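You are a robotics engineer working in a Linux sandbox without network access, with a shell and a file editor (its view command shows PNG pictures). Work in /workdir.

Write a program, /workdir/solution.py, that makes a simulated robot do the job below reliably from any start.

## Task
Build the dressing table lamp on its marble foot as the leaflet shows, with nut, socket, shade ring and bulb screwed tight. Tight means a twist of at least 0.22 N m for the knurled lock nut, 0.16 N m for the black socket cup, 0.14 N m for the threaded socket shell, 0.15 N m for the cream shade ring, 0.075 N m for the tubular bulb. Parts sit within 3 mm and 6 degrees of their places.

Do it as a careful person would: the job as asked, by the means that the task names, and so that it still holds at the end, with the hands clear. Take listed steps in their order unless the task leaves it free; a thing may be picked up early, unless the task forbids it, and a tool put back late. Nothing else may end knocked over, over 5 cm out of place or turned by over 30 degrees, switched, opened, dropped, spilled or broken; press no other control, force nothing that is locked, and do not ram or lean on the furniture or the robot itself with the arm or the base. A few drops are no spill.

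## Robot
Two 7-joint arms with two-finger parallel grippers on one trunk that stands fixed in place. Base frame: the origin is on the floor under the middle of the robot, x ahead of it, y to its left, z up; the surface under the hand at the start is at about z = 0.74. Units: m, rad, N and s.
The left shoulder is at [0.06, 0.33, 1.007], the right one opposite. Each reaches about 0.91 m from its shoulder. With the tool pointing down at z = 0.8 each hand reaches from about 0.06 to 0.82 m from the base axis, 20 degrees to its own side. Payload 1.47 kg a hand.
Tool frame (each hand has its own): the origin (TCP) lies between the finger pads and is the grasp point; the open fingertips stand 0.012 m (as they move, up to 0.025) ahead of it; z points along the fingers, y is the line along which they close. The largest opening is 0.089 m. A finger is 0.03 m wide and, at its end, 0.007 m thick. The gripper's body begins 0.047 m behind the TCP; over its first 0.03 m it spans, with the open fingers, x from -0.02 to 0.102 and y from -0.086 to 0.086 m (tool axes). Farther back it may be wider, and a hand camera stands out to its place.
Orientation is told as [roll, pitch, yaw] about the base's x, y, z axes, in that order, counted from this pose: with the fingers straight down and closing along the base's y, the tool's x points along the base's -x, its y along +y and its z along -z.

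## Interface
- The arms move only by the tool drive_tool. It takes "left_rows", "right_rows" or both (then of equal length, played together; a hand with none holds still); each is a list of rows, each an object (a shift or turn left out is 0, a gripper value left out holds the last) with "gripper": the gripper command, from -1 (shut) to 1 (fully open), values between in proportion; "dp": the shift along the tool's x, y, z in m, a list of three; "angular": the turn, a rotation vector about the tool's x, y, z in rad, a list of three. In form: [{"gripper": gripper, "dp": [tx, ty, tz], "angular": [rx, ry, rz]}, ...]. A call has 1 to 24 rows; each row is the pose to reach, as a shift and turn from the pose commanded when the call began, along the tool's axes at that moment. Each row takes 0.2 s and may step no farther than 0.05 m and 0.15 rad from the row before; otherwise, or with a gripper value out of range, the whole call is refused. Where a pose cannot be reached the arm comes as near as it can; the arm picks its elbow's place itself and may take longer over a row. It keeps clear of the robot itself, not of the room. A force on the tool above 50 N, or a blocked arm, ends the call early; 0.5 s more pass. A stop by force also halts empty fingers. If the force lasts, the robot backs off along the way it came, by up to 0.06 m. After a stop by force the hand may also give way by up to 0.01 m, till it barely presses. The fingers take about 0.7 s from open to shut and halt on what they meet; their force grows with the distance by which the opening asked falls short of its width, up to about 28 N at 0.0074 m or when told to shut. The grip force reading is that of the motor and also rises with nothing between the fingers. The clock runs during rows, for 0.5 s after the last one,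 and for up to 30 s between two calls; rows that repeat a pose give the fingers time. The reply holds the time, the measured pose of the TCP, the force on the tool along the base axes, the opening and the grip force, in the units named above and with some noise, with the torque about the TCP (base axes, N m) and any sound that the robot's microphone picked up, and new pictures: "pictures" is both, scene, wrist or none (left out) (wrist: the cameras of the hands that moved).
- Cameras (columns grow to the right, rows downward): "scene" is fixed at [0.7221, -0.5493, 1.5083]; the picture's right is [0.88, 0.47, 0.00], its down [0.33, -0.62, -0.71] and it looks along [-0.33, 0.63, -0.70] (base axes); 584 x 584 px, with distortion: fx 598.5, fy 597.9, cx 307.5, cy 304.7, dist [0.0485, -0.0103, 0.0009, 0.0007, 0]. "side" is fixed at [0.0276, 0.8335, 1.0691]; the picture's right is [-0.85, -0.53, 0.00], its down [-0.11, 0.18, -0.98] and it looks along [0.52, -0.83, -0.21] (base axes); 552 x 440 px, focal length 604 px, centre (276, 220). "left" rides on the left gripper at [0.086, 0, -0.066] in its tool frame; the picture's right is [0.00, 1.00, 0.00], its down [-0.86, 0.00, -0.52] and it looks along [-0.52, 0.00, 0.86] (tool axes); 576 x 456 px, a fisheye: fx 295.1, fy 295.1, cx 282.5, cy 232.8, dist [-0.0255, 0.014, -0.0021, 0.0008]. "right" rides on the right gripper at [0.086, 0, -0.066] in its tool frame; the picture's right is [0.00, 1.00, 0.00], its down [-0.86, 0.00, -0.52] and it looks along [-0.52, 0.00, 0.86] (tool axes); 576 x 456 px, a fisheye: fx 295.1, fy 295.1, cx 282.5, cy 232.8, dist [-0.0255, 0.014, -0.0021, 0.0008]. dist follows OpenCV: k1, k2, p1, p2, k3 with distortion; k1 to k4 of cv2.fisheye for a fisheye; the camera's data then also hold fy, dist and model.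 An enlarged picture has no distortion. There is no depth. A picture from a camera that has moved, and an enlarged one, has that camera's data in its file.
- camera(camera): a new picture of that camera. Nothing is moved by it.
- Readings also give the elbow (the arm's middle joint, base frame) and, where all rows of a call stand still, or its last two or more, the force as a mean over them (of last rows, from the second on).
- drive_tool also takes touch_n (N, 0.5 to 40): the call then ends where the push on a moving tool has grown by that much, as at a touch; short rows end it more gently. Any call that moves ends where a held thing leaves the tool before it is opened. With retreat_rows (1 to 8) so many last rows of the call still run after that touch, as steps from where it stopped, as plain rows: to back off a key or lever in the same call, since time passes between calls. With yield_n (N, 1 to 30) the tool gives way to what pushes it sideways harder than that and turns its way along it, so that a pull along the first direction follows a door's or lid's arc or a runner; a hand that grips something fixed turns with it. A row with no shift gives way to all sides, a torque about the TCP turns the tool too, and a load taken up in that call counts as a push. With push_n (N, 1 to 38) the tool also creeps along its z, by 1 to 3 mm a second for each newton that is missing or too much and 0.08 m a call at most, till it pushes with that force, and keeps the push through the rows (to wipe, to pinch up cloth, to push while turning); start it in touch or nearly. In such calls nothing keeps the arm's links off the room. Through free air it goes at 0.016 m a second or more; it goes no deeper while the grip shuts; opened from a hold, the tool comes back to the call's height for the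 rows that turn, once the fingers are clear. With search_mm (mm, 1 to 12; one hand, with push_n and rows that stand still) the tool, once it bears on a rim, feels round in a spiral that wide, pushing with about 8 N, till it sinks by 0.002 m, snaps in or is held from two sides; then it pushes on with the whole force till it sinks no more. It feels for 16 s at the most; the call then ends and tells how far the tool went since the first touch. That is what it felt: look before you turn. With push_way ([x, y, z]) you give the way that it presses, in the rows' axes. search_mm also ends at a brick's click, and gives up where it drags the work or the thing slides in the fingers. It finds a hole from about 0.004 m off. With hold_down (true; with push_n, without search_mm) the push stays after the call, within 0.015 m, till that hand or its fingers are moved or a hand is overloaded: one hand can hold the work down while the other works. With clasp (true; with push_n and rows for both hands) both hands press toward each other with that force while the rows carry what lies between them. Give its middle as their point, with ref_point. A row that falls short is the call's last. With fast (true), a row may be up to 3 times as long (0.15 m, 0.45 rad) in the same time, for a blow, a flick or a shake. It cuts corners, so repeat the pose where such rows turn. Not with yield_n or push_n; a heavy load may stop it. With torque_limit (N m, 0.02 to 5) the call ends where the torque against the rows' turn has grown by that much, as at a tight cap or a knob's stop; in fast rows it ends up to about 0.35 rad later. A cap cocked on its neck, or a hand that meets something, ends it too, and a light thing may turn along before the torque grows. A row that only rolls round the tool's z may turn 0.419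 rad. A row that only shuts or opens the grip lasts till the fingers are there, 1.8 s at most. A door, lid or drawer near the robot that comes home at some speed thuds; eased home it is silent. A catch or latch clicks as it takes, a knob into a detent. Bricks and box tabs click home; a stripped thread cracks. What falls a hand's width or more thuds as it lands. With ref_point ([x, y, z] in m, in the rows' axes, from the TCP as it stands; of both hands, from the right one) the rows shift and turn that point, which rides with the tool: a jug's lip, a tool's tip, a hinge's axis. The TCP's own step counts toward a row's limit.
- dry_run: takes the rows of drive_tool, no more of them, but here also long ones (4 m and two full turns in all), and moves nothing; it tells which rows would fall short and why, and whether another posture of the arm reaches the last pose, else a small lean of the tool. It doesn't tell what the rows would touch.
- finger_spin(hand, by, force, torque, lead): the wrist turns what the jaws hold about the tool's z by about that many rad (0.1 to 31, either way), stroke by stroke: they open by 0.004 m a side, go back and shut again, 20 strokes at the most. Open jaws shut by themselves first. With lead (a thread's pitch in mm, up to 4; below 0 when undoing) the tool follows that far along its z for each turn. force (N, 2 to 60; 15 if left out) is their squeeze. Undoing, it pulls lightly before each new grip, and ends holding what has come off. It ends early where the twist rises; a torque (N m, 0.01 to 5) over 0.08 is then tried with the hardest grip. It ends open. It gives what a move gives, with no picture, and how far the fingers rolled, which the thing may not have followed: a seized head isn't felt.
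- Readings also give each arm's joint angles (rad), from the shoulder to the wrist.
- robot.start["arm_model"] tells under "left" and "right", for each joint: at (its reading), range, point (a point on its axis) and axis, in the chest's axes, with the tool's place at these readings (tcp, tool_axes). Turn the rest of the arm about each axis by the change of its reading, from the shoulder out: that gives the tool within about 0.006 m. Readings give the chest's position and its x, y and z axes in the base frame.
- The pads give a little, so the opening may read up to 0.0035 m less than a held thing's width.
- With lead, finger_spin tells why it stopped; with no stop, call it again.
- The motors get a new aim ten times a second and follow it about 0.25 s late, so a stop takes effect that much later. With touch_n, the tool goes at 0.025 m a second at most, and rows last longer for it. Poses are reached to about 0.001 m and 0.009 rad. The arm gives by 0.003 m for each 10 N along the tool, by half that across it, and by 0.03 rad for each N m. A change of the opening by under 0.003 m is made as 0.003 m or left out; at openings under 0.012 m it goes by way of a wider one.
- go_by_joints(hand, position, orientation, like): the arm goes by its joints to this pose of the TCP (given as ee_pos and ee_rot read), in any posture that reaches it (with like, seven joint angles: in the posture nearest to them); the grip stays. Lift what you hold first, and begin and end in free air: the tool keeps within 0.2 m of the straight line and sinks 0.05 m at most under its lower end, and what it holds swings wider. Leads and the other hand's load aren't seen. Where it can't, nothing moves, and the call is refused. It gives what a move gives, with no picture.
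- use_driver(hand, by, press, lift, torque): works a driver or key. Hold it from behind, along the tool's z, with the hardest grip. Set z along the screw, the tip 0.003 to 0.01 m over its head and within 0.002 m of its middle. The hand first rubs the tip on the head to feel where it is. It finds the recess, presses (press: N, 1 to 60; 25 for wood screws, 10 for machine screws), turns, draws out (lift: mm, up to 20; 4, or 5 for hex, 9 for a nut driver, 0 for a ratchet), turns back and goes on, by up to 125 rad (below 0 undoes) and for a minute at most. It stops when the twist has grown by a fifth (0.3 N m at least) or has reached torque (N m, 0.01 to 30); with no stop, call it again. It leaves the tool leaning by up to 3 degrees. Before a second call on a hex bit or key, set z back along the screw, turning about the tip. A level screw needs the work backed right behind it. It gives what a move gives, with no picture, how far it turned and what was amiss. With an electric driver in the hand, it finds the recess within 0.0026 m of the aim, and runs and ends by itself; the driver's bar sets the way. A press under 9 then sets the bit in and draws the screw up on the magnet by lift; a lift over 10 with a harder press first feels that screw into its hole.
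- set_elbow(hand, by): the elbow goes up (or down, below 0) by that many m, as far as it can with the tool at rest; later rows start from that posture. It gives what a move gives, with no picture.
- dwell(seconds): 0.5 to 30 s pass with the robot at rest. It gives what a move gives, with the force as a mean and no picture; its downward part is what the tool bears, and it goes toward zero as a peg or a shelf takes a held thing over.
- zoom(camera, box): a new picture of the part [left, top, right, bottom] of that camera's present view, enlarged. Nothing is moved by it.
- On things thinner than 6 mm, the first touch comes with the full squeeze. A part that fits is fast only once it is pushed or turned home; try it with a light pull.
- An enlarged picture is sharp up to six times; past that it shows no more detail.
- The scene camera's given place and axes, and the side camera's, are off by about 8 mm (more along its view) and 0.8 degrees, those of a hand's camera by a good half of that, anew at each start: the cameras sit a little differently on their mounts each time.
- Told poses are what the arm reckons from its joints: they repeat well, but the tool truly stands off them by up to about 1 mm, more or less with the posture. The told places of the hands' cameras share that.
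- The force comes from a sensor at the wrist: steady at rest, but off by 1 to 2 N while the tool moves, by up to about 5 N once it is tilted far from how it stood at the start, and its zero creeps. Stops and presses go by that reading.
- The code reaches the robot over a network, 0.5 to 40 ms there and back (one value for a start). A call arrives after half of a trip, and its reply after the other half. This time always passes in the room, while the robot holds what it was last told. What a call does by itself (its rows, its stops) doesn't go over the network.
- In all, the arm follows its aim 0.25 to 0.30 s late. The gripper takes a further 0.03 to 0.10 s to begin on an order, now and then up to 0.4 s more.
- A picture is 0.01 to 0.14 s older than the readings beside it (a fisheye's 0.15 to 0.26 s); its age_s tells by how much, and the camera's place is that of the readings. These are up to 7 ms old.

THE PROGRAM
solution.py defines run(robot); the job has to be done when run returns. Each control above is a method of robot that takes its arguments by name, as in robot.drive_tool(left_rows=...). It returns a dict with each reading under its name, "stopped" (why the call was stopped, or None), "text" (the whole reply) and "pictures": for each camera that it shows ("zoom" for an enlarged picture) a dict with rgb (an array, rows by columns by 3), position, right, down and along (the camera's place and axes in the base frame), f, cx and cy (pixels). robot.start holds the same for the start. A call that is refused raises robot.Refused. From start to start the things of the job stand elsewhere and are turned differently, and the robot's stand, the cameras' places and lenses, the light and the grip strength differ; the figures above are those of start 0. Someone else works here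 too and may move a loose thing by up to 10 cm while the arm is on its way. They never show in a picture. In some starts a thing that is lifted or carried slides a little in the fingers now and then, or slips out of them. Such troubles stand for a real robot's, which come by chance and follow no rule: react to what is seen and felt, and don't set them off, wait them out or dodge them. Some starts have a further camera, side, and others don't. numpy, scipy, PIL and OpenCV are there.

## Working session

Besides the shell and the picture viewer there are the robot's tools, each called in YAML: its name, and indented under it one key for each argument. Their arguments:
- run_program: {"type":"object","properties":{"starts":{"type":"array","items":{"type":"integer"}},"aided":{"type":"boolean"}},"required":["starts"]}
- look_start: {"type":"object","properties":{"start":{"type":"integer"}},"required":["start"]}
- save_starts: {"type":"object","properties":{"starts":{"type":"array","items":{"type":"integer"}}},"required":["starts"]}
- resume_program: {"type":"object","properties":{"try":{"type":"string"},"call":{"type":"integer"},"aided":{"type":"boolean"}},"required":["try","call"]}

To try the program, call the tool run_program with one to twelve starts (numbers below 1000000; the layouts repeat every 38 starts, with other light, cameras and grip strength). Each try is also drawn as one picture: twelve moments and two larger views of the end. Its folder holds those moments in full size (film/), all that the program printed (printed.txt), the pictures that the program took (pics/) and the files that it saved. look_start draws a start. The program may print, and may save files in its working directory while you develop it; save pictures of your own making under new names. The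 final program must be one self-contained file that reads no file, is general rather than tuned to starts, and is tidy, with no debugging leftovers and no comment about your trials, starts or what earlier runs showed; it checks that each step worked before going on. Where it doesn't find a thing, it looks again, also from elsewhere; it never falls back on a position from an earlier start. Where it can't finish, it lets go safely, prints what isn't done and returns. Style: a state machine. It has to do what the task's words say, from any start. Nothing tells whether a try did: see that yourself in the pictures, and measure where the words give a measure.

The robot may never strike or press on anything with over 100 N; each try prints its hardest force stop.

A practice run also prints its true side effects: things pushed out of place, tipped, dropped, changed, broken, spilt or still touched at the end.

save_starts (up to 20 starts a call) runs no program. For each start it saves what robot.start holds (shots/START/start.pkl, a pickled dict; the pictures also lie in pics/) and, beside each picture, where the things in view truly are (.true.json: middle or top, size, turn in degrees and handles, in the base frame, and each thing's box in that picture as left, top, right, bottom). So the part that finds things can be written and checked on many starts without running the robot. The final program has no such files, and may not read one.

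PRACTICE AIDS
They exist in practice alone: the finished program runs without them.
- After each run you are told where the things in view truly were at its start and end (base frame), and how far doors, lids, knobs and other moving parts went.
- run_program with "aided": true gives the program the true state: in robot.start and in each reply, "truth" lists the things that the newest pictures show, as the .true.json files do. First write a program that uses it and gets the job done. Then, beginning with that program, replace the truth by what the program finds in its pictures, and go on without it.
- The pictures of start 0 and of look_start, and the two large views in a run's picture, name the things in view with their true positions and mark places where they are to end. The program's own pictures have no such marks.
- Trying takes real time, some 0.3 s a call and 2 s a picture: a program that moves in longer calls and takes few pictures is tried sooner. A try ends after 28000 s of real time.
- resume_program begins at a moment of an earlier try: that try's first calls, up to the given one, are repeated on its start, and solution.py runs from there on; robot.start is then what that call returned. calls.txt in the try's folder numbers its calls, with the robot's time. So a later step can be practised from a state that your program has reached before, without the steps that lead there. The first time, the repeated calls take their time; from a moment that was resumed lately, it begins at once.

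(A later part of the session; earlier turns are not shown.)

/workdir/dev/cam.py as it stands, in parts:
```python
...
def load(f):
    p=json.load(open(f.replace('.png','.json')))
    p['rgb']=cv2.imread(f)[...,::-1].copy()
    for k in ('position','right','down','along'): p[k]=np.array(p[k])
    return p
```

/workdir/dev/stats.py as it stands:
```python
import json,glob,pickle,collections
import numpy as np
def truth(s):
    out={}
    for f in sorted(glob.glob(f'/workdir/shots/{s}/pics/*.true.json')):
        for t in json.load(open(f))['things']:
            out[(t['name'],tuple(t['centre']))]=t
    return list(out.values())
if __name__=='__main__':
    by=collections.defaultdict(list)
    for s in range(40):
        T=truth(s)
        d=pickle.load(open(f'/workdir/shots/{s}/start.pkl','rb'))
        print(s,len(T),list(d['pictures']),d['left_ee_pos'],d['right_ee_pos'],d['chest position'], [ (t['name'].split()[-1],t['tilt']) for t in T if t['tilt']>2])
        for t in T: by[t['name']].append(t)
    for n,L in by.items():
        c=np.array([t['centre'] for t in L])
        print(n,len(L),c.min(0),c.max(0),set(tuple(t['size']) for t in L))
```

View /workdir/dev/m1.png

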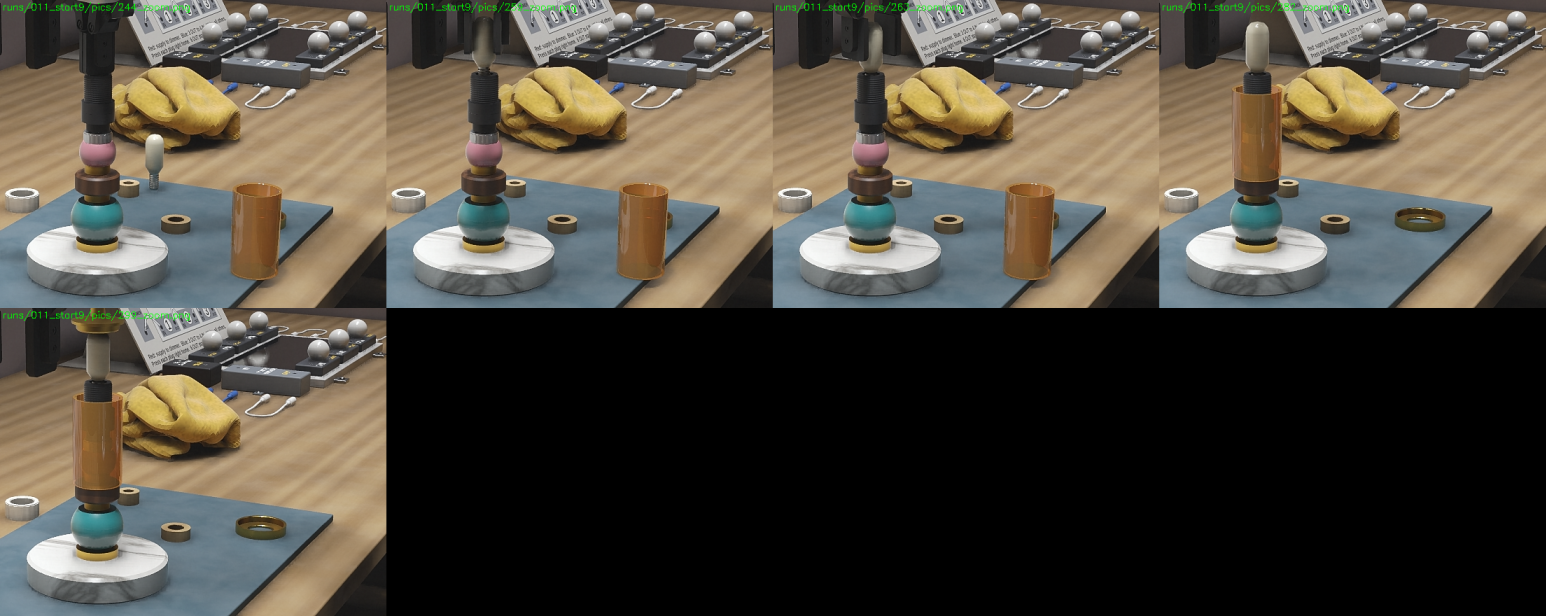

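```bash
cd /workdir
wc -l runs/0{09,10,11}*/calls.txt; sed -n '105,110p;134,139p;168,176p;204,209p' runs/010_start9/calls.txt | tr '\n' ';'; echo; sed -n '105,110p;134,139p;168,176p;204,209p' runs/011_start9/calls.txt | tr '\n' ';'; echo; head -3 runs/011_start9/log.txt | cut -c1-200; ls runs/011_start9/pics | tr '\n' ' ' | sed 's/[0-9]*_[a-z]*.json//g'
```

```text
  136 runs/009_start9/calls.txt
  206 runs/010_start9/calls.txt
  259 runs/011_start9/calls.txt
  601 total
105 220.6 s camera;106 248.4 s finger_spin;107 248.4 s camera;108 305.4 s finger_spin;109 305.4 s camera;110 306.9 s drive_tool;134 346.1 s drive_tool;135 404.2 s finger_spin;136 404.3 s camera;137 405.4 s drive_tool;138 410.0 s go_by_joints;139 412.9 s go_by_joints;168 446.6 s camera;169 446.6 s zoom;170 516.0 s finger_spin;171 516.1 s camera;172 516.1 s zoom;173 516.9 s drive_tool;174 518.6 s drive_tool;175 520.7 s drive_tool;176 523.4 s drive_tool;204 629.7 s finger_spin;205 629.7 s camera;206 629.8 s zoom;
105 220.6 s camera;106 248.4 s finger_spin;107 248.4 s camera;108 305.4 s finger_spin;109 305.4 s camera;110 306.9 s drive_tool;134 346.1 s drive_tool;135 404.2 s finger_spin;136 404.3 s camera;137 405.4 s drive_tool;138 410.0 s go_by_joints;139 412.9 s go_by_joints;168 447.9 s camera;169 448.0 s zoom;170 523.9 s finger_spin;171 524.0 s camera;172 524.0 s zoom;173 524.7 s drive_tool;174 525.7 s drive_tool;175 527.6 s drive_tool;176 530.2 s drive_tool;204 584.6 s finger_spin;205 584.7 s camera;206 584.7 s zoom;207 585.7 s drive_tool;208 586.6 s drive_tool;209 588.8 s drive_tool;
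1 0.8s drive_tool r  [0.4938, 0.0157, 1.0436] [-0.005, 0.009, -2.1] [0.4, -0.3, -0.6] [0.04, 0.05, 0.01] 0.0  
2 0.8s drive_tool r  [0.4941, 0.0154, 1.0436] [0.0, -0.003, -2.3] [0.5, -0.8, -0.2] [0.11, 0.08, 0.01] 0.0  
3 1.5s drive_tool r  [0.5543, -0.2588, 1.0433] [0.0, 0.007, -1.503] [0.1, -0.6, -0.8] [0.09, 0.02, 0.01] 0.036  
 244_zoom.png  258_side.png  259_zoom.png  262_side.png  263_zoom.png  281_side.png  282_zoom.png  298_side.png  299_zoom.png 
```

```bash
cd /workdir
mkdir -p src; cat > src/a_base.py <<'E'
"""Builds the dressing table lamp with two arms and their hand cameras."""
from dataclasses import dataclass, field

import cv2
import numpy as np
from scipy import ndimage
from scipy.spatial.transform import Rotation

UP = np.array([0.0, 0.0, 1.0])
TOOL_DOWN = np.diag([-1.0, 1.0, -1.0])
FULL_GAP = 0.089


class Trouble(Exception):
    """A step did not work out and may be tried again."""


class GiveUp(Exception):
    """The job cannot be finished."""


# ---------------------------------------------------------------- geometry

def unit(v):
    v = np.asarray(v, float)
    return v / np.maximum(np.linalg.norm(v, axis=-1, keepdims=True), 1e-12)


def turn(rotvec):
    return cv2.Rodrigues(np.asarray(rotvec, float))[0]


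def turn_between(a, b):
    """Rotation vector that takes the frame a to the frame b, in a's axes."""
    return Rotation.from_matrix(a.T @ b).as_rotvec()


def wrap(angle, period=2 * np.pi):
    return (angle + period / 2) % period - period / 2


def heading(yaw):
    return np.array([np.cos(yaw), np.sin(yaw), 0.0])


def frame_about(axis, towards=(1.0, 0.0, 0.0)):
    """A frame with z along axis and x as near to towards as it can be."""
    x = np.asarray(towards, float) - np.dot(towards, axis) * axis
    if np.linalg.norm(x) < 1e-6:
        x = np.cross(axis, (0.3, 0.9, 0.1))
    x = unit(x)
    return np.stack([x, np.cross(axis, x), axis], axis=1)


def tool_frame(yaw, lean=0.0):
    """Tool axes with a level closing line; a positive lean lowers the camera's side."""
    return turn(UP * yaw) @ turn((0, -lean, 0)) @ TOOL_DOWN


def tip_reach(gap):
    """How far the fingertips stand ahead of the TCP: they swing on a linkage."""
    return np.sqrt(0.055 ** 2 - (gap / 2 - 0.009) ** 2) - 0.0295


@dataclass
class Pose:
    """A tool pose. The yaw is not wrapped, so it also tells how the wrist is wound."""
    p: np.ndarray
    yaw: float
    lean: float = 0.0

    @property
    def R(self):
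        return tool_frame(self.yaw, self.lean)

    def shifted(self, by):
        return Pose(self.p + by, self.yaw, self.lean)

    def at_height(self, z):
        return self.shifted(UP * (z - self.p[2]))

    def towards(self, other, s):
        return Pose(self.p + s * (other.p - self.p), self.yaw + s * (other.yaw - self.yaw),
                    self.lean + s * (other.lean - self.lean))


class View:
    """A picture with its camera; error is the mount's shift and turn in the camera's axes."""

    def __init__(self, picture, error):
        self.rgb = picture.get("rgb")
        self.told_p = np.asarray(picture["position"], float)
        axes = np.stack([picture["right"], picture["down"], picture["along"]], axis=1)
        self.told_R = Rotation.from_matrix(axes).as_matrix()
        self.f = np.array([picture["f"], picture.get("fy", picture["f"])], float)
        self.c = np.array([picture["cx"], picture["cy"]], float)
        self.fisheye = picture["dist"] if picture.get("model") == "fisheye" else None
        self.correct(error)

    def correct(self, error):
        self.p = self.told_p + self.told_R @ error[:3]
        self.R = self.told_R @ turn(error[3:])

    def project(self, points):
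        d = (np.asarray(points) - self.p) @ self.R
        if self.fisheye is None:
            return d[..., :2] / np.maximum(d[..., 2:], 1e-6) * self.f + self.c
        r = np.linalg.norm(d[..., :2], axis=-1, keepdims=True) + 1e-12
        a = np.arctan2(r, d[..., 2:])
        bent = a * np.polyval(np.r_[self.fisheye[::-1], 1.0], a * a)
        return d[..., :2] / r * bent * self.f + self.c

    def contains(self, pixels, margin=0):
        size = np.array(self.rgb.shape[1::-1]) - 1
        return np.all((pixels >= margin) & (pixels <= size - margin), axis=-1)
E
cat > src/d_arm.py <<'E'


# ---------------------------------------------------------------- the arms

class Kinematics:
    """An arm's chain, to tell in advance what it reaches in an easy posture."""

    def __init__(self, model, chest):
        self.at = np.array(model["at"])
        self.limits = np.array(model["range"])
        self.points = np.array(model["point"]) + chest
        self.axes = unit(model["axis"])
        self.tcp = np.array(model["tcp"]) + chest
        self.tool = Rotation.from_matrix(np.array(model["tool_axes"]).T).as_matrix()
        self.shoulder = self.points[0]
        self.sense = np.sign(self.axes[0, 2])

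    def forward(self, q):
        R, t, points, axes = np.eye(3), np.zeros(3), [], []
        for point, axis, angle in zip(self.points, self.axes, q - self.at):
            points.append(R @ point + t)
            axes.append(R @ axis)
            step = turn(axis * angle)
            t, R = t + R @ (point - step @ point), R @ step
        return R @ self.tcp + t, R @ self.tool, np.array(points), np.array(axes)

    def bearing(self, p):
        return np.arctan2(p[1] - self.shoulder[1], p[0] - self.shoulder[0])

    def wind(self, p, yaw):
        """The yaw, by whole turns, that leaves the wrist nearest to its middle."""
        middle = self.bearing(p) + np.pi
        return middle + wrap(yaw - middle)

    def solve(self, pose, margin=0.12):
        """Joint angles for the pose with the elbow up, or None if near a limit."""
        R, bearing = pose.R, self.bearing(pose.p)
        q = np.array([self.sense * bearing, 0.3, 0, 1.8, 0, 1.0,
                      self.sense * (bearing + np.pi - pose.yaw)])
        low, high = self.limits[:, 0] + margin, self.limits[:, 1] - margin
        low[3] = 0.62
        for i in range(30):
            q = np.clip(q, low, high)
            p_now, R_now, points, axes = self.forward(q)
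            miss = np.r_[pose.p - p_now, 0.3 * cv2.Rodrigues(R @ R_now.T)[0].ravel()]
            if i > 5 and np.linalg.norm(miss) < 5e-4:
                return q
            jac = np.vstack([np.cross(axes, p_now - points).T, 0.3 * axes.T])
            inverse = jac.T @ np.linalg.inv(jac @ jac.T + 1e-4 * np.eye(6))
            step = inverse @ miss
            if i < 20:
                step -= (np.eye(7) - inverse @ jac)[:, 2] * 0.5 * q[2]
            q = q + step * min(1.0, 0.4 / (np.abs(step).max() + 1e-9))
        return None


class Arm:
    """One arm with its gripper and hand camera."""

    def __init__(self, robot, side, readings):
        self.robot, self.side, self.readings = robot, side, readings
        self.chain = Kinematics(robot.start["arm_model"][side], robot.start["chest position"])
        self.lens = {k: v for k, v in robot.start["pictures"][side].items() if k != "rgb"}
        self.mount_error = np.zeros(6)
        told = View(self.lens, self.mount_error)
        self.mount_p, self.mount_R = self.R.T @ (told.p - self.p), self.R.T @ told.R

    def call(self, control, **arguments):
        reply = getattr(self.robot, control)(**arguments)
        self.readings.update(reply)
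        return reply

    def read(self, name):
        return np.array(self.readings[f"{self.side}_{name}"], float)

    @property
    def p(self):
        return self.read("ee_pos")

    @property
    def R(self):
        return Rotation.from_euler("xyz", self.read("ee_rot")).as_matrix() @ TOOL_DOWN

    @property
    def gap(self):
        return float(self.read("finger_gap"))

    @property
    def pose(self):
        R = self.R
        yaw = np.arctan2(-R[0, 1], R[1, 1])
        wound = (self.chain.bearing(self.p) + np.pi
                 - self.chain.sense * self.read("joint angles")[6])
        lean = np.arctan2(R[:, 2] @ heading(yaw), -R[2, 2])
        return Pose(self.p, wound + wrap(yaw - wound), lean)

    def drive(self, rows, **options):
        return self.call("drive_tool", **{f"{self.side}_rows": rows}, **options)

    def move(self, *goals, step=0.04, gap=None, settle=0, **options):
        """Goes in straight lines through the goals. Returns why it stopped early, or None."""
        path, last = [], self.pose
        for goal in goals:
            angle = np.hypot(goal.yaw - last.yaw, goal.lean - last.lean)
            n = int(max(np.linalg.norm(goal.p - last.p) / step, angle / 0.125)) + 1
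            path += [last.towards(goal, (i + 1) / n) for i in range(n)]
            last = goal
        path += [last] * settle
        for first in range(0, len(path), 22):
            p, R = self.p, self.R
            rows = [{"dp": (R.T @ (way.p - p)).tolist(), "angular": turn_between(R, way.R).tolist()}
                    for way in path[first:first + 22]]
            if gap is not None:
                rows[0]["gripper"] = 2 * min(gap / FULL_GAP, 1.0) - 1
            stopped = self.drive(rows, **options)["stopped"]
            if stopped:
                return stopped
        return None

    def set_gap(self, gap):
        self.drive([{"gripper": 2 * min(gap / FULL_GAP, 1.0) - 1}])

    def take_posture(self, pose):
        """Goes to the pose by the joints, into the easy posture."""
        angles = Rotation.from_matrix(pose.R @ TOOL_DOWN).as_euler("xyz")
        self.call("go_by_joints", hand=self.side, position=pose.p.tolist(),
                  orientation=angles.tolist(), like=self.chain.solve(pose).tolist())

    def camera_at(self, p, R):
        """The hand camera as it stands with the tool at p, R, without a picture."""
        axes = R @ self.mount_R
        lens = dict(self.lens, position=p + R @ self.mount_p,
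                    right=axes[:, 0], down=axes[:, 1], along=axes[:, 2])
        return View(lens, self.mount_error)

    def picture(self):
        return View(self.call("camera", camera=self.side)["pictures"][self.side], self.mount_error)

    def zoom(self, centre, radius):
        """An enlarged picture of the ball of that radius about centre."""
        camera = self.camera_at(self.p, self.R)
        across = frame_about(unit(centre - camera.p))
        around = np.linspace(0, 2 * np.pi, 12, endpoint=False)
        rim = centre + radius * np.stack([np.cos(around), np.sin(around)], 1) @ across[:, :2].T
        pixels = camera.project(rim)
        size = np.array(self.robot.start["pictures"][self.side]["rgb"].shape[1::-1])
        low = np.clip(pixels.min(0), 0, size - 24).astype(int)
        high = np.clip(pixels.max(0), low + 24, size).astype(int)
        reply = self.call("zoom", camera=self.side, box=[*low.tolist(), *high.tolist()])
        return View(reply["pictures"]["zoom"], self.mount_error)
E
cat > dev/devlog.py <<'E'
"""Dev-only wrapper: logs every call to log.txt."""
import time, numpy as np
class Logged:
    def __init__(s,robot): s._r=robot; s.start=robot.start; s.Refused=robot.Refused; s.n=0; s.t=time.time(); s.truth=robot.start.get('truth')
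    def __getattr__(s,name):
        def f(**kw):
            t=time.time(); cpu=t-s.t; s.n+=1
            try: r=getattr(s._r,name)(**kw)
            except s.Refused as e:
                log(s.n,name,'REFUSED',e); s.n-=1; raise
            s.t=time.time()
            if r.get('truth'): s.truth=r['truth']
            h=kw.get('hand') or kw.get('camera') or ('left' if 'left_rows' in kw else 'right')
            ex=[l for l in r['text'].split('\n') if not l.startswith(('left_','right_','chest','time_s','stopped','stops so','left joints','right joints','taken')) and 'times; it' not in l]
            k={a:b for a,b in kw.items() if not a.endswith('rows') and a not in('hand','position','orientation','like','camera','box')}
            st=(r['stopped'] or '').replace('the force on the tool changed by as much as was asked','TOUCH').split('; the commanded')[0]
            with open('log.txt','a') as f:
                print(s.n,'t%s'%r.get('time_s',''),'%.1f+%.1f'%(cpu,s.t-t),name,h[0],k or '',*([str(r.get(h+'_'+q)).replace(' ','') for q in('ee_pos','ee_rot','contact_force','finger_gap','joint angles')] if name not in('zoom','camera') else []),st,ex or '',file=f)
            return r
        return f
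def log(*a):
    with open('log.txt','a') as f: print('#',*[np.round(x,4) if isinstance(x,(np.ndarray,float)) else x for x in a],file=f)
E
cat > dev/collect1.py <<'E'

import sys,pickle
sys.path.insert(0,'/workdir/dev')
from devlog import *
from stats import truth as _truth
import os
def run(robot):
    s=int(os.getcwd().split('start')[-1]); T=_truth(s%38)
    robot=Logged(robot); rd=dict(robot.start)
    L,R=Arm(robot,'left',rd),Arm(robot,'right',rd)
    def P(A,p,yaw,lean=0):
        p=np.array(p,float); return Pose(p,A.chain.wind(p,yaw),lean)
    home={L:P(L,[0.36,0.42,1.08],0.9),R:P(R,[0.36,-0.42,1.08],-0.9)}
    for A in (L,R):
        A.move(A.pose.at_height(1.1),gap=0.089); A.take_posture(home[A])
    D={'start':s}
    R.move(P(R,[0.36,-0.04,1.12],0),settle=2); D['first']=R.picture()
    ft=[t for t in T+robot.truth if 'marble' in t['name']]
    F=np.array(ft[0]['centre']); F[2]=0.749; D['foot']=F
    for A,sg in((R,-1),(L,1)):
        cal=[]
        for k in range(4):
            p=F+[0,0,0.21]; yaw=A.chain.bearing(p)+np.pi+sg*(k-1.5)*-1.5
            A.move(*([Pose(p,yaw).at_height(1.08)] if k==0 else []),Pose(p,yaw),settle=2)
            cal.append(A.zoom(F+[0,0,0.075],0.085))
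        for yaw,lean,p in((yaw,0.5,F+[0,0,0.2]),(yaw,-0.45,F+[0,0,0.22])):
            p=p-heading(yaw)*(0.07 if lean>0 else -0.07)
            A.move(Pose(p,yaw,lean),settle=2); cal.append(A.zoom(F+[0,0,0.075],0.1))
        D['cal_'+A.side]=cal
        sv=P(A,F+[-0.10,0.17*sg,0.33],0.2*sg)
        log('solve',A.chain.solve(sv))
        A.move(A.pose.at_height(1.08),sv,settle=2)
        D['wide_'+A.side]=A.picture(); D['zooms_'+A.side]=zs=[]
        rng=np.random.default_rng(s)
        for t in T:
            c=np.array(t['centre'])
            if 'lamp' in t['name'] or (c[1]-F[1])*sg<-0.02: continue
            zs.append((t,A.zoom(c+rng.normal(0,0.003,3),0.065)))
        A.move(home[A])
    def conv(x):
        if isinstance(x,View): return dict(rgb=x.rgb,position=x.told_p,right=x.told_R[:,0],down=x.told_R[:,1],along=x.told_R[:,2],f=x.f[0],fy=x.f[1],cx=x.c[0],cy=x.c[1],**({'model':'fisheye','dist':x.fisheye} if x.fisheye is not None else {}))
        if isinstance(x,(list,tuple)): return [conv(y) for y in x]
        return x
    os.makedirs('/workdir/data',exist_ok=True)
    pickle.dump({k:conv(v) for k,v in D.items()},open(f'data.pkl','wb'))
E
cat src/a_base.py src/d_arm.py dev/collect1.py > solution.py; df -h /workdir | tail -1
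```

```text
/dev/vda        252G  1.7G   80G   3% /
```

run_program:
  starts: [0,1,2,5]
  aided: true

```text
start 0: the program ran to its end; ended at 71 s after 54 calls; force stops 0; side effects: none; picture: runs/012_start0/film.png
truly, at the start (base frame, m): brass plinth middle [0.343, 0.305, 0.755], turned -90.0 degrees; teal ceramic ball middle [0.489, 0.205, 0.767], turned 116.0 degrees; brass spacer middle [0.342, 0.243, 0.754], turned 88.0 degrees; walnut drum middle [0.582, 0.282, 0.758], turned 157.0 degrees; brass spacer middle [0.287, 0.239, 0.751], turned -28.0 degrees; pink ceramic bead middle [0.305, 0.161, 0.76], turned 177.0 degrees; porcelain core middle [0.255, -0.038, 0.751], turned -87.0 degrees; brass gallery dish middle [0.347, -0.254, 0.752], turned -149.0 degrees; amber glass chimney middle [0.59, -0.048, 0.791], turned -172.0 degrees; brass crown middle [0.59, 0.072, 0.763], turned 180.0 degrees; knurled lock nut middle [0.436, 0.299, 0.754], turned -92.0 degrees; black socket cup middle [0.612, 0.133, 0.752], turned -84.0 degrees; threaded socket shell middle [0.425, -0.122, 0.767], turned -90.0 degrees; cream shade ring middle [0.354, -0.154, 0.758], turned 175.0 degrees; tubular bulb middle [0.57, -0.133, 0.783], turned -132.0 degrees; lamp leaflet middle [0.779, 0.145, 0.873], turned -92.0 degrees
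truly, at the end (base frame, m): brass plinth middle [0.343, 0.305, 0.755], turned -90.0 degrees; teal ceramic ball middle [0.489, 0.205, 0.767], turned 116.0 degrees; brass spacer middle [0.342, 0.243, 0.754], turned 88.0 degrees; walnut drum middle [0.582, 0.282, 0.758], turned 157.0 degrees; brass spacer middle [0.287, 0.239, 0.751], turned -28.0 degrees; pink ceramic bead middle [0.305, 0.161, 0.76], turned 177.0 degrees; porcelain core middle [0.255, -0.038, 0.751], turned -87.0 degrees; brass gallery dish middle [0.347, -0.254, 0.752], turned -149.0 degrees; amber glass chimney middle [0.59, -0.048, 0.791], turned -172.0 degrees; brass crown middle [0.59, 0.072, 0.763], turned 180.0 degrees; knurled lock nut middle [0.436, 0.299, 0.754], turned -92.0 degrees; black socket cup middle [0.612, 0.133, 0.752], turned -84.0 degrees; threaded socket shell middle [0.425, -0.122, 0.767], turned -90.0 degrees; cream shade ring middle [0.354, -0.154, 0.758], turned 175.0 degrees; tubular bulb middle [0.57, -0.133, 0.783], turned -132.0 degrees; yellow t-shirt middle [0.6, -0.478, 0.775], its own corners (two of the hem, then the upper outer ends) [[0.573, -0.436, 0.741], [0.61, -0.476, 0.741], [0.573, -0.591, 0.741], [0.564, -0.508, 0.741]], the middle of its top edge [0.579, -0.51, 0.798], 16% lying open

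start 1: the program ran to its end; ended at 66 s after 54 calls; force stops 0; side effects: none; picture: runs/012_start1/film.png
truly, at the start (base frame, m): brass plinth middle [0.424, 0.084, 0.755], turned -4.0 degrees; teal ceramic ball middle [0.623, 0.015, 0.767], turned -90.0 degrees; brass spacer middle [0.531, -0.023, 0.754], turned 112.0 degrees; walnut drum middle [0.65, 0.082, 0.758], turned -172.0 degrees; brass spacer middle [0.704, 0.048, 0.749], turned 3.0 degrees; pink ceramic bead middle [0.557, 0.048, 0.76], turned 151.0 degrees; porcelain core middle [0.683, -0.192, 0.769], turned 12.0 degrees; brass gallery dish middle [0.46, -0.447, 0.753], turned 162.0 degrees; amber glass chimney middle [0.744, -0.27, 0.763], turned 76.0 degrees; brass crown middle [0.677, -0.061, 0.763], turned -135.0 degrees; knurled lock nut middle [0.425, 0.013, 0.754], turned -173.0 degrees; black socket cup middle [0.338, -0.262, 0.752], turned -31.0 degrees; threaded socket shell middle [0.553, -0.353, 0.767], turned -30.0 degrees; cream shade ring middle [0.695, -0.435, 0.756], turned 12.0 degrees; tubular bulb middle [0.479, -0.38, 0.783], turned -145.0 degrees; marble lamp foot middle [0.543, -0.135, 0.825], turned -90.0 degrees
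truly, at the end (base frame, m): brass plinth middle [0.424, 0.084, 0.755], turned -4.0 degrees; teal ceramic ball middle [0.623, 0.015, 0.767], turned -90.0 degrees; brass spacer middle [0.531, -0.023, 0.754], turned 112.0 degrees; walnut drum middle [0.65, 0.082, 0.758], turned -172.0 degrees; brass spacer middle [0.704, 0.048, 0.749], turned 3.0 degrees; pink ceramic bead middle [0.557, 0.048, 0.76], turned 151.0 degrees; porcelain core middle [0.683, -0.192, 0.769], turned 12.0 degrees; brass gallery dish middle [0.46, -0.447, 0.753], turned 162.0 degrees; amber glass chimney middle [0.744, -0.27, 0.763], turned 76.0 degrees; brass crown middle [0.677, -0.061, 0.763], turned -135.0 degrees; knurled lock nut middle [0.425, 0.013, 0.754], turned -173.0 degrees; black socket cup middle [0.338, -0.262, 0.752], turned -31.0 degrees; threaded socket shell middle [0.553, -0.353, 0.767], turned -30.0 degrees; cream shade ring middle [0.695, -0.435, 0.756], turned 12.0 degrees; tubular bulb middle [0.479, -0.38, 0.783], turned -145.0 degrees

start 2: the program ran to its end; ended at 68 s after 55 calls; force stops 0; side effects: none; picture: runs/012_start2/film.png
truly, at the start (base frame, m): brass plinth middle [0.558, 0.119, 0.755], turned 21.0 degrees; teal ceramic ball middle [0.641, 0.13, 0.767], turned 65.0 degrees; brass spacer middle [0.62, 0.196, 0.754], turned -119.0 degrees; walnut drum middle [0.522, 0.207, 0.758], turned 89.0 degrees; brass spacer middle [0.419, 0.116, 0.754], turned 17.0 degrees; pink ceramic bead middle [0.346, 0.106, 0.76], turned 84.0 degrees; porcelain core middle [0.323, -0.222, 0.76], turned 151.0 degrees; brass gallery dish middle [0.359, -0.312, 0.754], turned 134.0 degrees; amber glass chimney middle [0.545, -0.175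, 0.791], turned -113.0 degrees; brass crown middle [0.656, -0.03, 0.759], turned -145.0 degrees; knurled lock nut middle [0.378, 0.015, 0.754], turned -90.0 degrees; black socket cup middle [0.284, -0.064, 0.752], turned -121.0 degrees; threaded socket shell middle [0.602, -0.372, 0.758], turned 175.0 degrees; cream shade ring middle [0.666, -0.202, 0.749], turned -116.0 degrees; tubular bulb middle [0.605, -0.314, 0.783], turned -118.0 degrees; marble lamp foot middle [0.493, -0.035, 0.825], turned -90.0 degrees
truly, at the end (base frame, m): brass plinth middle [0.558, 0.119, 0.755], turned 21.0 degrees; teal ceramic ball middle [0.641, 0.13, 0.767], turned 65.0 degrees; brass spacer middle [0.62, 0.196, 0.754], turned -119.0 degrees; walnut drum middle [0.522, 0.207, 0.758], turned 89.0 degrees; brass spacer middle [0.419, 0.116, 0.754], turned 17.0 degrees; pink ceramic bead middle [0.346, 0.106, 0.76], turned 84.0 degrees; porcelain core middle [0.323, -0.222, 0.76], turned 151.0 degrees; brass gallery dish middle [0.359, -0.312, 0.754], turned 134.0 degrees; amber glass chimney middle [0.545, -0.175, 0.791], turned -113.0 degrees; brass crown middle [0.656, -0.03, 0.759], turned -145.0 degrees; knurled lock nut middle [0.378, 0.015, 0.754], turned -90.0 degrees; black socket cup middle [0.284, -0.064, 0.752], turned -121.0 degrees; threaded socket shell middle [0.602, -0.372, 0.758], turned 175.0 degrees; cream shade ring middle [0.666, -0.202, 0.749], turned -116.0 degrees; tubular bulb middle [0.605, -0.314, 0.783], turned -118.0 degrees; marble lamp foot middle [0.493, -0.035, 0.825], turned -90.0 degrees

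start 5: the program ran to its end; ended at 69 s after 55 calls; force stops 0; side effects: none; picture: runs/012_start5/film.png
truly, at the start (base frame, m): brass plinth middle [0.24, 0.249, 0.754], turned 4.0 degrees; teal ceramic ball middle [0.56, 0.145, 0.763], turned 48.0 degrees; brass spacer middle [0.267, 0.019, 0.754], turned 168.0 degrees; walnut drum middle [0.548, 0.015, 0.757], turned -107.0 degrees; brass spacer middle [0.552, 0.216, 0.75], turned 60.0 degrees; pink ceramic bead middle [0.335, 0.203, 0.76], turned 145.0 degrees; porcelain core middle [0.534, -0.135, 0.769], turned 46.0 degrees; brass gallery dish middle [0.31, -0.208, 0.754], turned -179.0 degrees; amber glass chimney middle [0.611, -0.079, 0.764], turned 82.0 degrees; brass crown middle [0.466, 0.169, 0.763], turned -169.0 degrees; knurled lock nut middle [0.278, 0.109, 0.754], turned 170.0 degrees; black socket cup middle [0.275, -0.081, 0.761], turned -111.0 degrees; threaded socket shell middle [0.429, -0.165, 0.767], turned 134.0 degrees; cream shade ring middle [0.555, -0.222, 0.755], turned 76.0 degrees; tubular bulb middle [0.557, -0.276, 0.774], turned 12.0 degrees; marble lamp foot middle [0.393, 0.015, 0.825], turned -90.0 degrees
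truly, at the end (base frame, m): brass plinth middle [0.24, 0.249, 0.754], turned 4.0 degrees; teal ceramic ball middle [0.56, 0.145, 0.763], turned 48.0 degrees; brass spacer middle [0.267, 0.019, 0.754], turned 168.0 degrees; walnut drum middle [0.548, 0.015, 0.757], turned -107.0 degrees; brass spacer middle [0.552, 0.216, 0.75], turned 60.0 degrees; pink ceramic bead middle [0.335, 0.203, 0.76], turned 145.0 degrees; porcelain core middle [0.534, -0.135, 0.769], turned 46.0 degrees; brass gallery dish middle [0.31, -0.208, 0.754], turned -179.0 degrees; amber glass chimney middle [0.611, -0.079, 0.764], turned 82.0 degrees; brass crown middle [0.466, 0.169, 0.763], turned -169.0 degrees; knurled lock nut middle [0.278, 0.109, 0.754], turned 170.0 degrees; black socket cup middle [0.275, -0.081, 0.761], turned -111.0 degrees; threaded socket shell middle [0.429, -0.165, 0.767], turned 134.0 degrees; cream shade ring middle [0.555, -0.222, 0.755], turned 76.0 degrees; tubular bulb middle [0.557, -0.276, 0.774], turned 12.0 degrees; yellow t-shirt middle [0.55, -0.528, 0.775], its own corners (two of the hem, then the upper outer ends) [[0.523, -0.486, 0.741], [0.56, -0.526, 0.741], [0.523, -0.641, 0.741], [0.514, -0.558, 0.741]], the middle of its top edge [0.529, -0.56, 0.798], 16% lying open
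```

```bash
cd /workdir; ls -l --time-style=full-iso runs/*/data.pkl | cut -c24-; for d in $(ls -d runs/* | tail -4); do stat -c '%w %y' $d/log.txt | cut -c12-19,47-55; grep -E "\['|stopped|REF" $d/log.txt | cut -c1-300; done; d=$(ls -d runs/* | tail -1); head -22 $d/log.txt | cut -c1-190
```

```text
t 30247509 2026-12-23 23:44:49.227894548 +0000 runs/012_start0/data.pkl
t 29251798 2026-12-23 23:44:44.831894363 +0000 runs/012_start1/data.pkl
t 30247488 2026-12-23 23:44:48.659894524 +0000 runs/012_start2/data.pkl
t 31243203 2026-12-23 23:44:51.271894634 +0000 runs/012_start5/data.pkl
23:43:14 23:44:49
20 t39.3 0.0+1.0 drive_tool r  [0.5116,0.0574,1.0062] [0.004,0.441,-0.093] [0.2,-0.3,0.3] 0.089 [0.396,1.072,0.922,0.419,-0.429,2.07,-2.18]  ['right hand out of reach, approached as far as the arm can: row 2 (row 2: the arm is stretched; short by 0.038 m and 0.017 rad)']
23:43:14 23:44:44
21 t37.0 0.0+1.2 drive_tool r  [0.6036,-0.1676,1.0617] [0.002,0.449,-0.506] [0.3,-0.1,-0.2] 0.0888 [-0.009,0.991,0.873,0.367,-0.354,2.183,-2.171]  ['right hand out of reach, approached as far as the arm can: row 3 (row 3: the arm is stretched; short by 0.019 m and 0.0 rad)']
32 t46.8 0.0+1.7 drive_tool l  [0.5322,-0.1046,1.0801] [0.005,-0.002,-1.859] [0.1,-0.2,-0.8] 0.0888 [0.623,0.925,0.632,0.365,-0.525,1.904,2.131]  ['left hand out of reach, approached as far as the arm can: row 7 (row 7: the arm is stretched; short by 0.013 m and 0.07 rad)']
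42 t60.2 0.0+1.7 drive_tool l  [0.5561,-0.1333,0.9605] [0.001,0.068,0.126] [0.0,-0.2,-0.3] 0.0888 [0.503,1.129,1.033,0.494,-0.846,1.765,-2.079]  ['left hand out of reach, approached as far as the arm can: row 5 (row 5: the arm is stretched; short by 0.005 m and 0.035 rad)']
44 t61.2 0.0+1.2 drive_tool l  [0.5541,-0.1327,0.9725] [-0.002,0.065,0.122] [-0.2,-0.4,-0.5] 0.0888 [0.571,1.143,0.998,0.372,-0.841,1.813,-2.119]  ['left hand out of reach, approached as far as the arm can: row 1 (row 1: the arm is stretched; short by 0.028 m and 0.0 rad)']
23:43:15 23:44:48
21 t36.0 0.0+1.0 drive_tool r  [0.5596,-0.0565,1.0552] [0.002,0.448,-0.291] [-0.2,0.8,0.2] 0.0888 [-2.658,-0.972,2.477,0.36,0.855,2.243,-2.456]  ['right hand out of reach, approached as far as the arm can: row 3 (row 3: the arm is stretched; short by 0.025 m and 0.0 rad)']
31 t40.1 0.0+3.8 drive_tool r  [0.5105,-0.2586,1.0983] [-0.405,0.456,-0.693] [0.3,0.8,0.1] 0.0888 [-3.049,-1.08,2.738,-0.079,0.49,2.731,-2.36] stopped in row 11 (right hand): the arm was blocked 
43 t63.1 0.0+2.3 drive_tool l  [0.5575,-0.0231,0.9684] [-0.002,0.424,0.182] [-0.4,0.2,0.2] 0.0888 [-2.531,-1.023,2.717,0.506,0.614,1.993,-2.485]  ['left hand out of reach, approached as far as the arm can: row 8 (row 8: the arm is stretched; short by 0.005 m and 0.035 rad)']
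45 t64.2 0.0+1.2 drive_tool l  [0.5555,-0.0222,0.9795] [0.003,0.417,0.185] [-0.2,0.3,0.2] 0.0888 [-2.588,-1.094,2.803,0.323,0.576,2.072,-2.419]  ['left hand out of reach, approached as far as the arm can: row 1 (row 1: joint 3 at its end (1 is at the shoulder); short by 0.026 m and 0.0 rad)']
23:43:15 23:44:51
1 t1.0 0.0+0.8 drive_tool l  [0.4558,0.2775,1.1003] [-0.003,-0.001,0.002] [-0.2,0.2,0.4] 0.0888 [1.583,-0.705,-0.988,1.894,-0.574,1.665,-2.477]  
2 t3.8 0.0+2.5 go_by_joints l  [0.3595,0.4201,1.0797] [-0.004,-0.003,0.901] [-0.3,0.0,0.3] 0.0888 [-0.25,-0.565,-0.031,2.234,-0.016,1.47,-2.515]  
3 t4.5 0.0+0.7 drive_tool r  [0.3657,-0.1392,1.1001] [0.002,-0.002,0.002] [0.0,0.4,0.5] 0.0888 [1.016,-0.426,-0.353,2.044,-0.143,1.499,-2.44]  
4 t6.7 0.0+1.9 go_by_joints r  [0.3598,-0.42,1.0804] [0.002,0.004,-0.899] [0.1,0.3,0.4] 0.0888 [-0.246,-0.56,-0.035,2.227,-0.016,1.477,-2.517]  
5 t9.6 0.0+3.0 drive_tool r  [0.3599,-0.0392,1.1177] [-0.004,-0.002,-0.004] [0.2,0.3,0.5] 0.0888 [0.169,-0.225,0.518,1.81,0.108,1.527,-2.466]  
6 t 0.0+1.9 camera r   
7 t14.6 0.0+4.2 drive_tool r  [0.3803,-0.0073,1.0954] [-0.002,-0.005,-2.728] [0.2,0.3,0.5] 0.0888 [-0.105,-0.113,0.836,1.754,0.087,1.468,0.304]  
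8 t19.3 0.0+3.6 drive_tool r  [0.3928,0.015,0.9587] [0.0,0.0,1.698] [-0.3,0.3,0.5] 0.0888 [-0.089,0.065,0.911,2.018,-0.058,1.084,2.29]  
9 t 0.0+1.1 zoom r   
10 t22.7 0.0+2.2 drive_tool r  [0.3934,0.0147,0.9592] [0.0,0.002,-3.093] [0.1,0.4,0.8] 0.0888 [-0.243,0.082,1.07,2.018,-0.082,1.086,0.815]  
11 t 0.0+1.5 zoom r   
12 t26.3 0.0+2.9 drive_tool r  [0.393,0.0151,0.9592] [0.002,0.002,-1.59] [0.0,0.3,0.5] 0.0888 [-0.375,0.106,1.213,2.019,-0.112,1.086,-0.663]  
13 t 0.0+1.2 zoom r   
14 t29.9 0.0+2.3 drive_tool r  [0.393,0.015,0.9592] [-0.002,-0.002,-0.086] [0.1,0.5,0.7] 0.0888 [-0.555,0.255,1.449,2.009,-0.283,1.119,-2.037]  
15 t 0.0+1.3 zoom r   
16 t31.6 0.0+0.9 drive_tool r  [0.3232,0.0204,0.9493] [-0.002,-0.501,-0.086] [0.1,0.3,0.3] 0.0888 [-1.098,0.3,2.276,2.363,-0.867,1.012,-1.377]  
17 t 0.0+1.2 zoom r   
18 t34.2 0.0+2.0 drive_tool r  [0.4632,0.0098,0.9684] [0.005,0.452,-0.089] [0.1,0.4,0.4] 0.0888 [-1.963,-0.677,2.215,1.325,0.698,1.817,-2.775]  
19 t 0.0+1.2 zoom r   
# solve [ 0.6445 -0.636   0.      2.2805 -0.      1.4971 -2.2971]
20 t37.0 0.0+2.3 drive_tool r  [0.2933,-0.1559,1.0795] [-0.005,-0.002,-0.197] [-0.2,0.3,0.7] 0.0888 [-1.667,0.787,2.611,2.257,-0.37,1.6,-1.871]  
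21 t 0.0+1.8 camera r   
```

```bash
cd /workdir
cat > dev/t2.py <<'E'
import pickle,cv2,numpy as np
rows=[]
for s in (0,1,5):
    D=pickle.load(open(f'/workdir/runs/012_start{s}/data.pkl','rb'))
    ims=[D[k]['rgb'] for k in('first','wide_right','wide_left')]
    rows.append(np.hstack([cv2.resize(i,(576,456)) for i in ims]))
rows.append(np.hstack([cv2.resize(p['rgb'],(288,288),interpolation=cv2.INTER_AREA) for p in D['cal_left']]))
cv2.imwrite('/workdir/dev/m1.png',np.vstack(rows)[...,::-1])
E
python3 dev/t2.py
```

```text
(no output)
```

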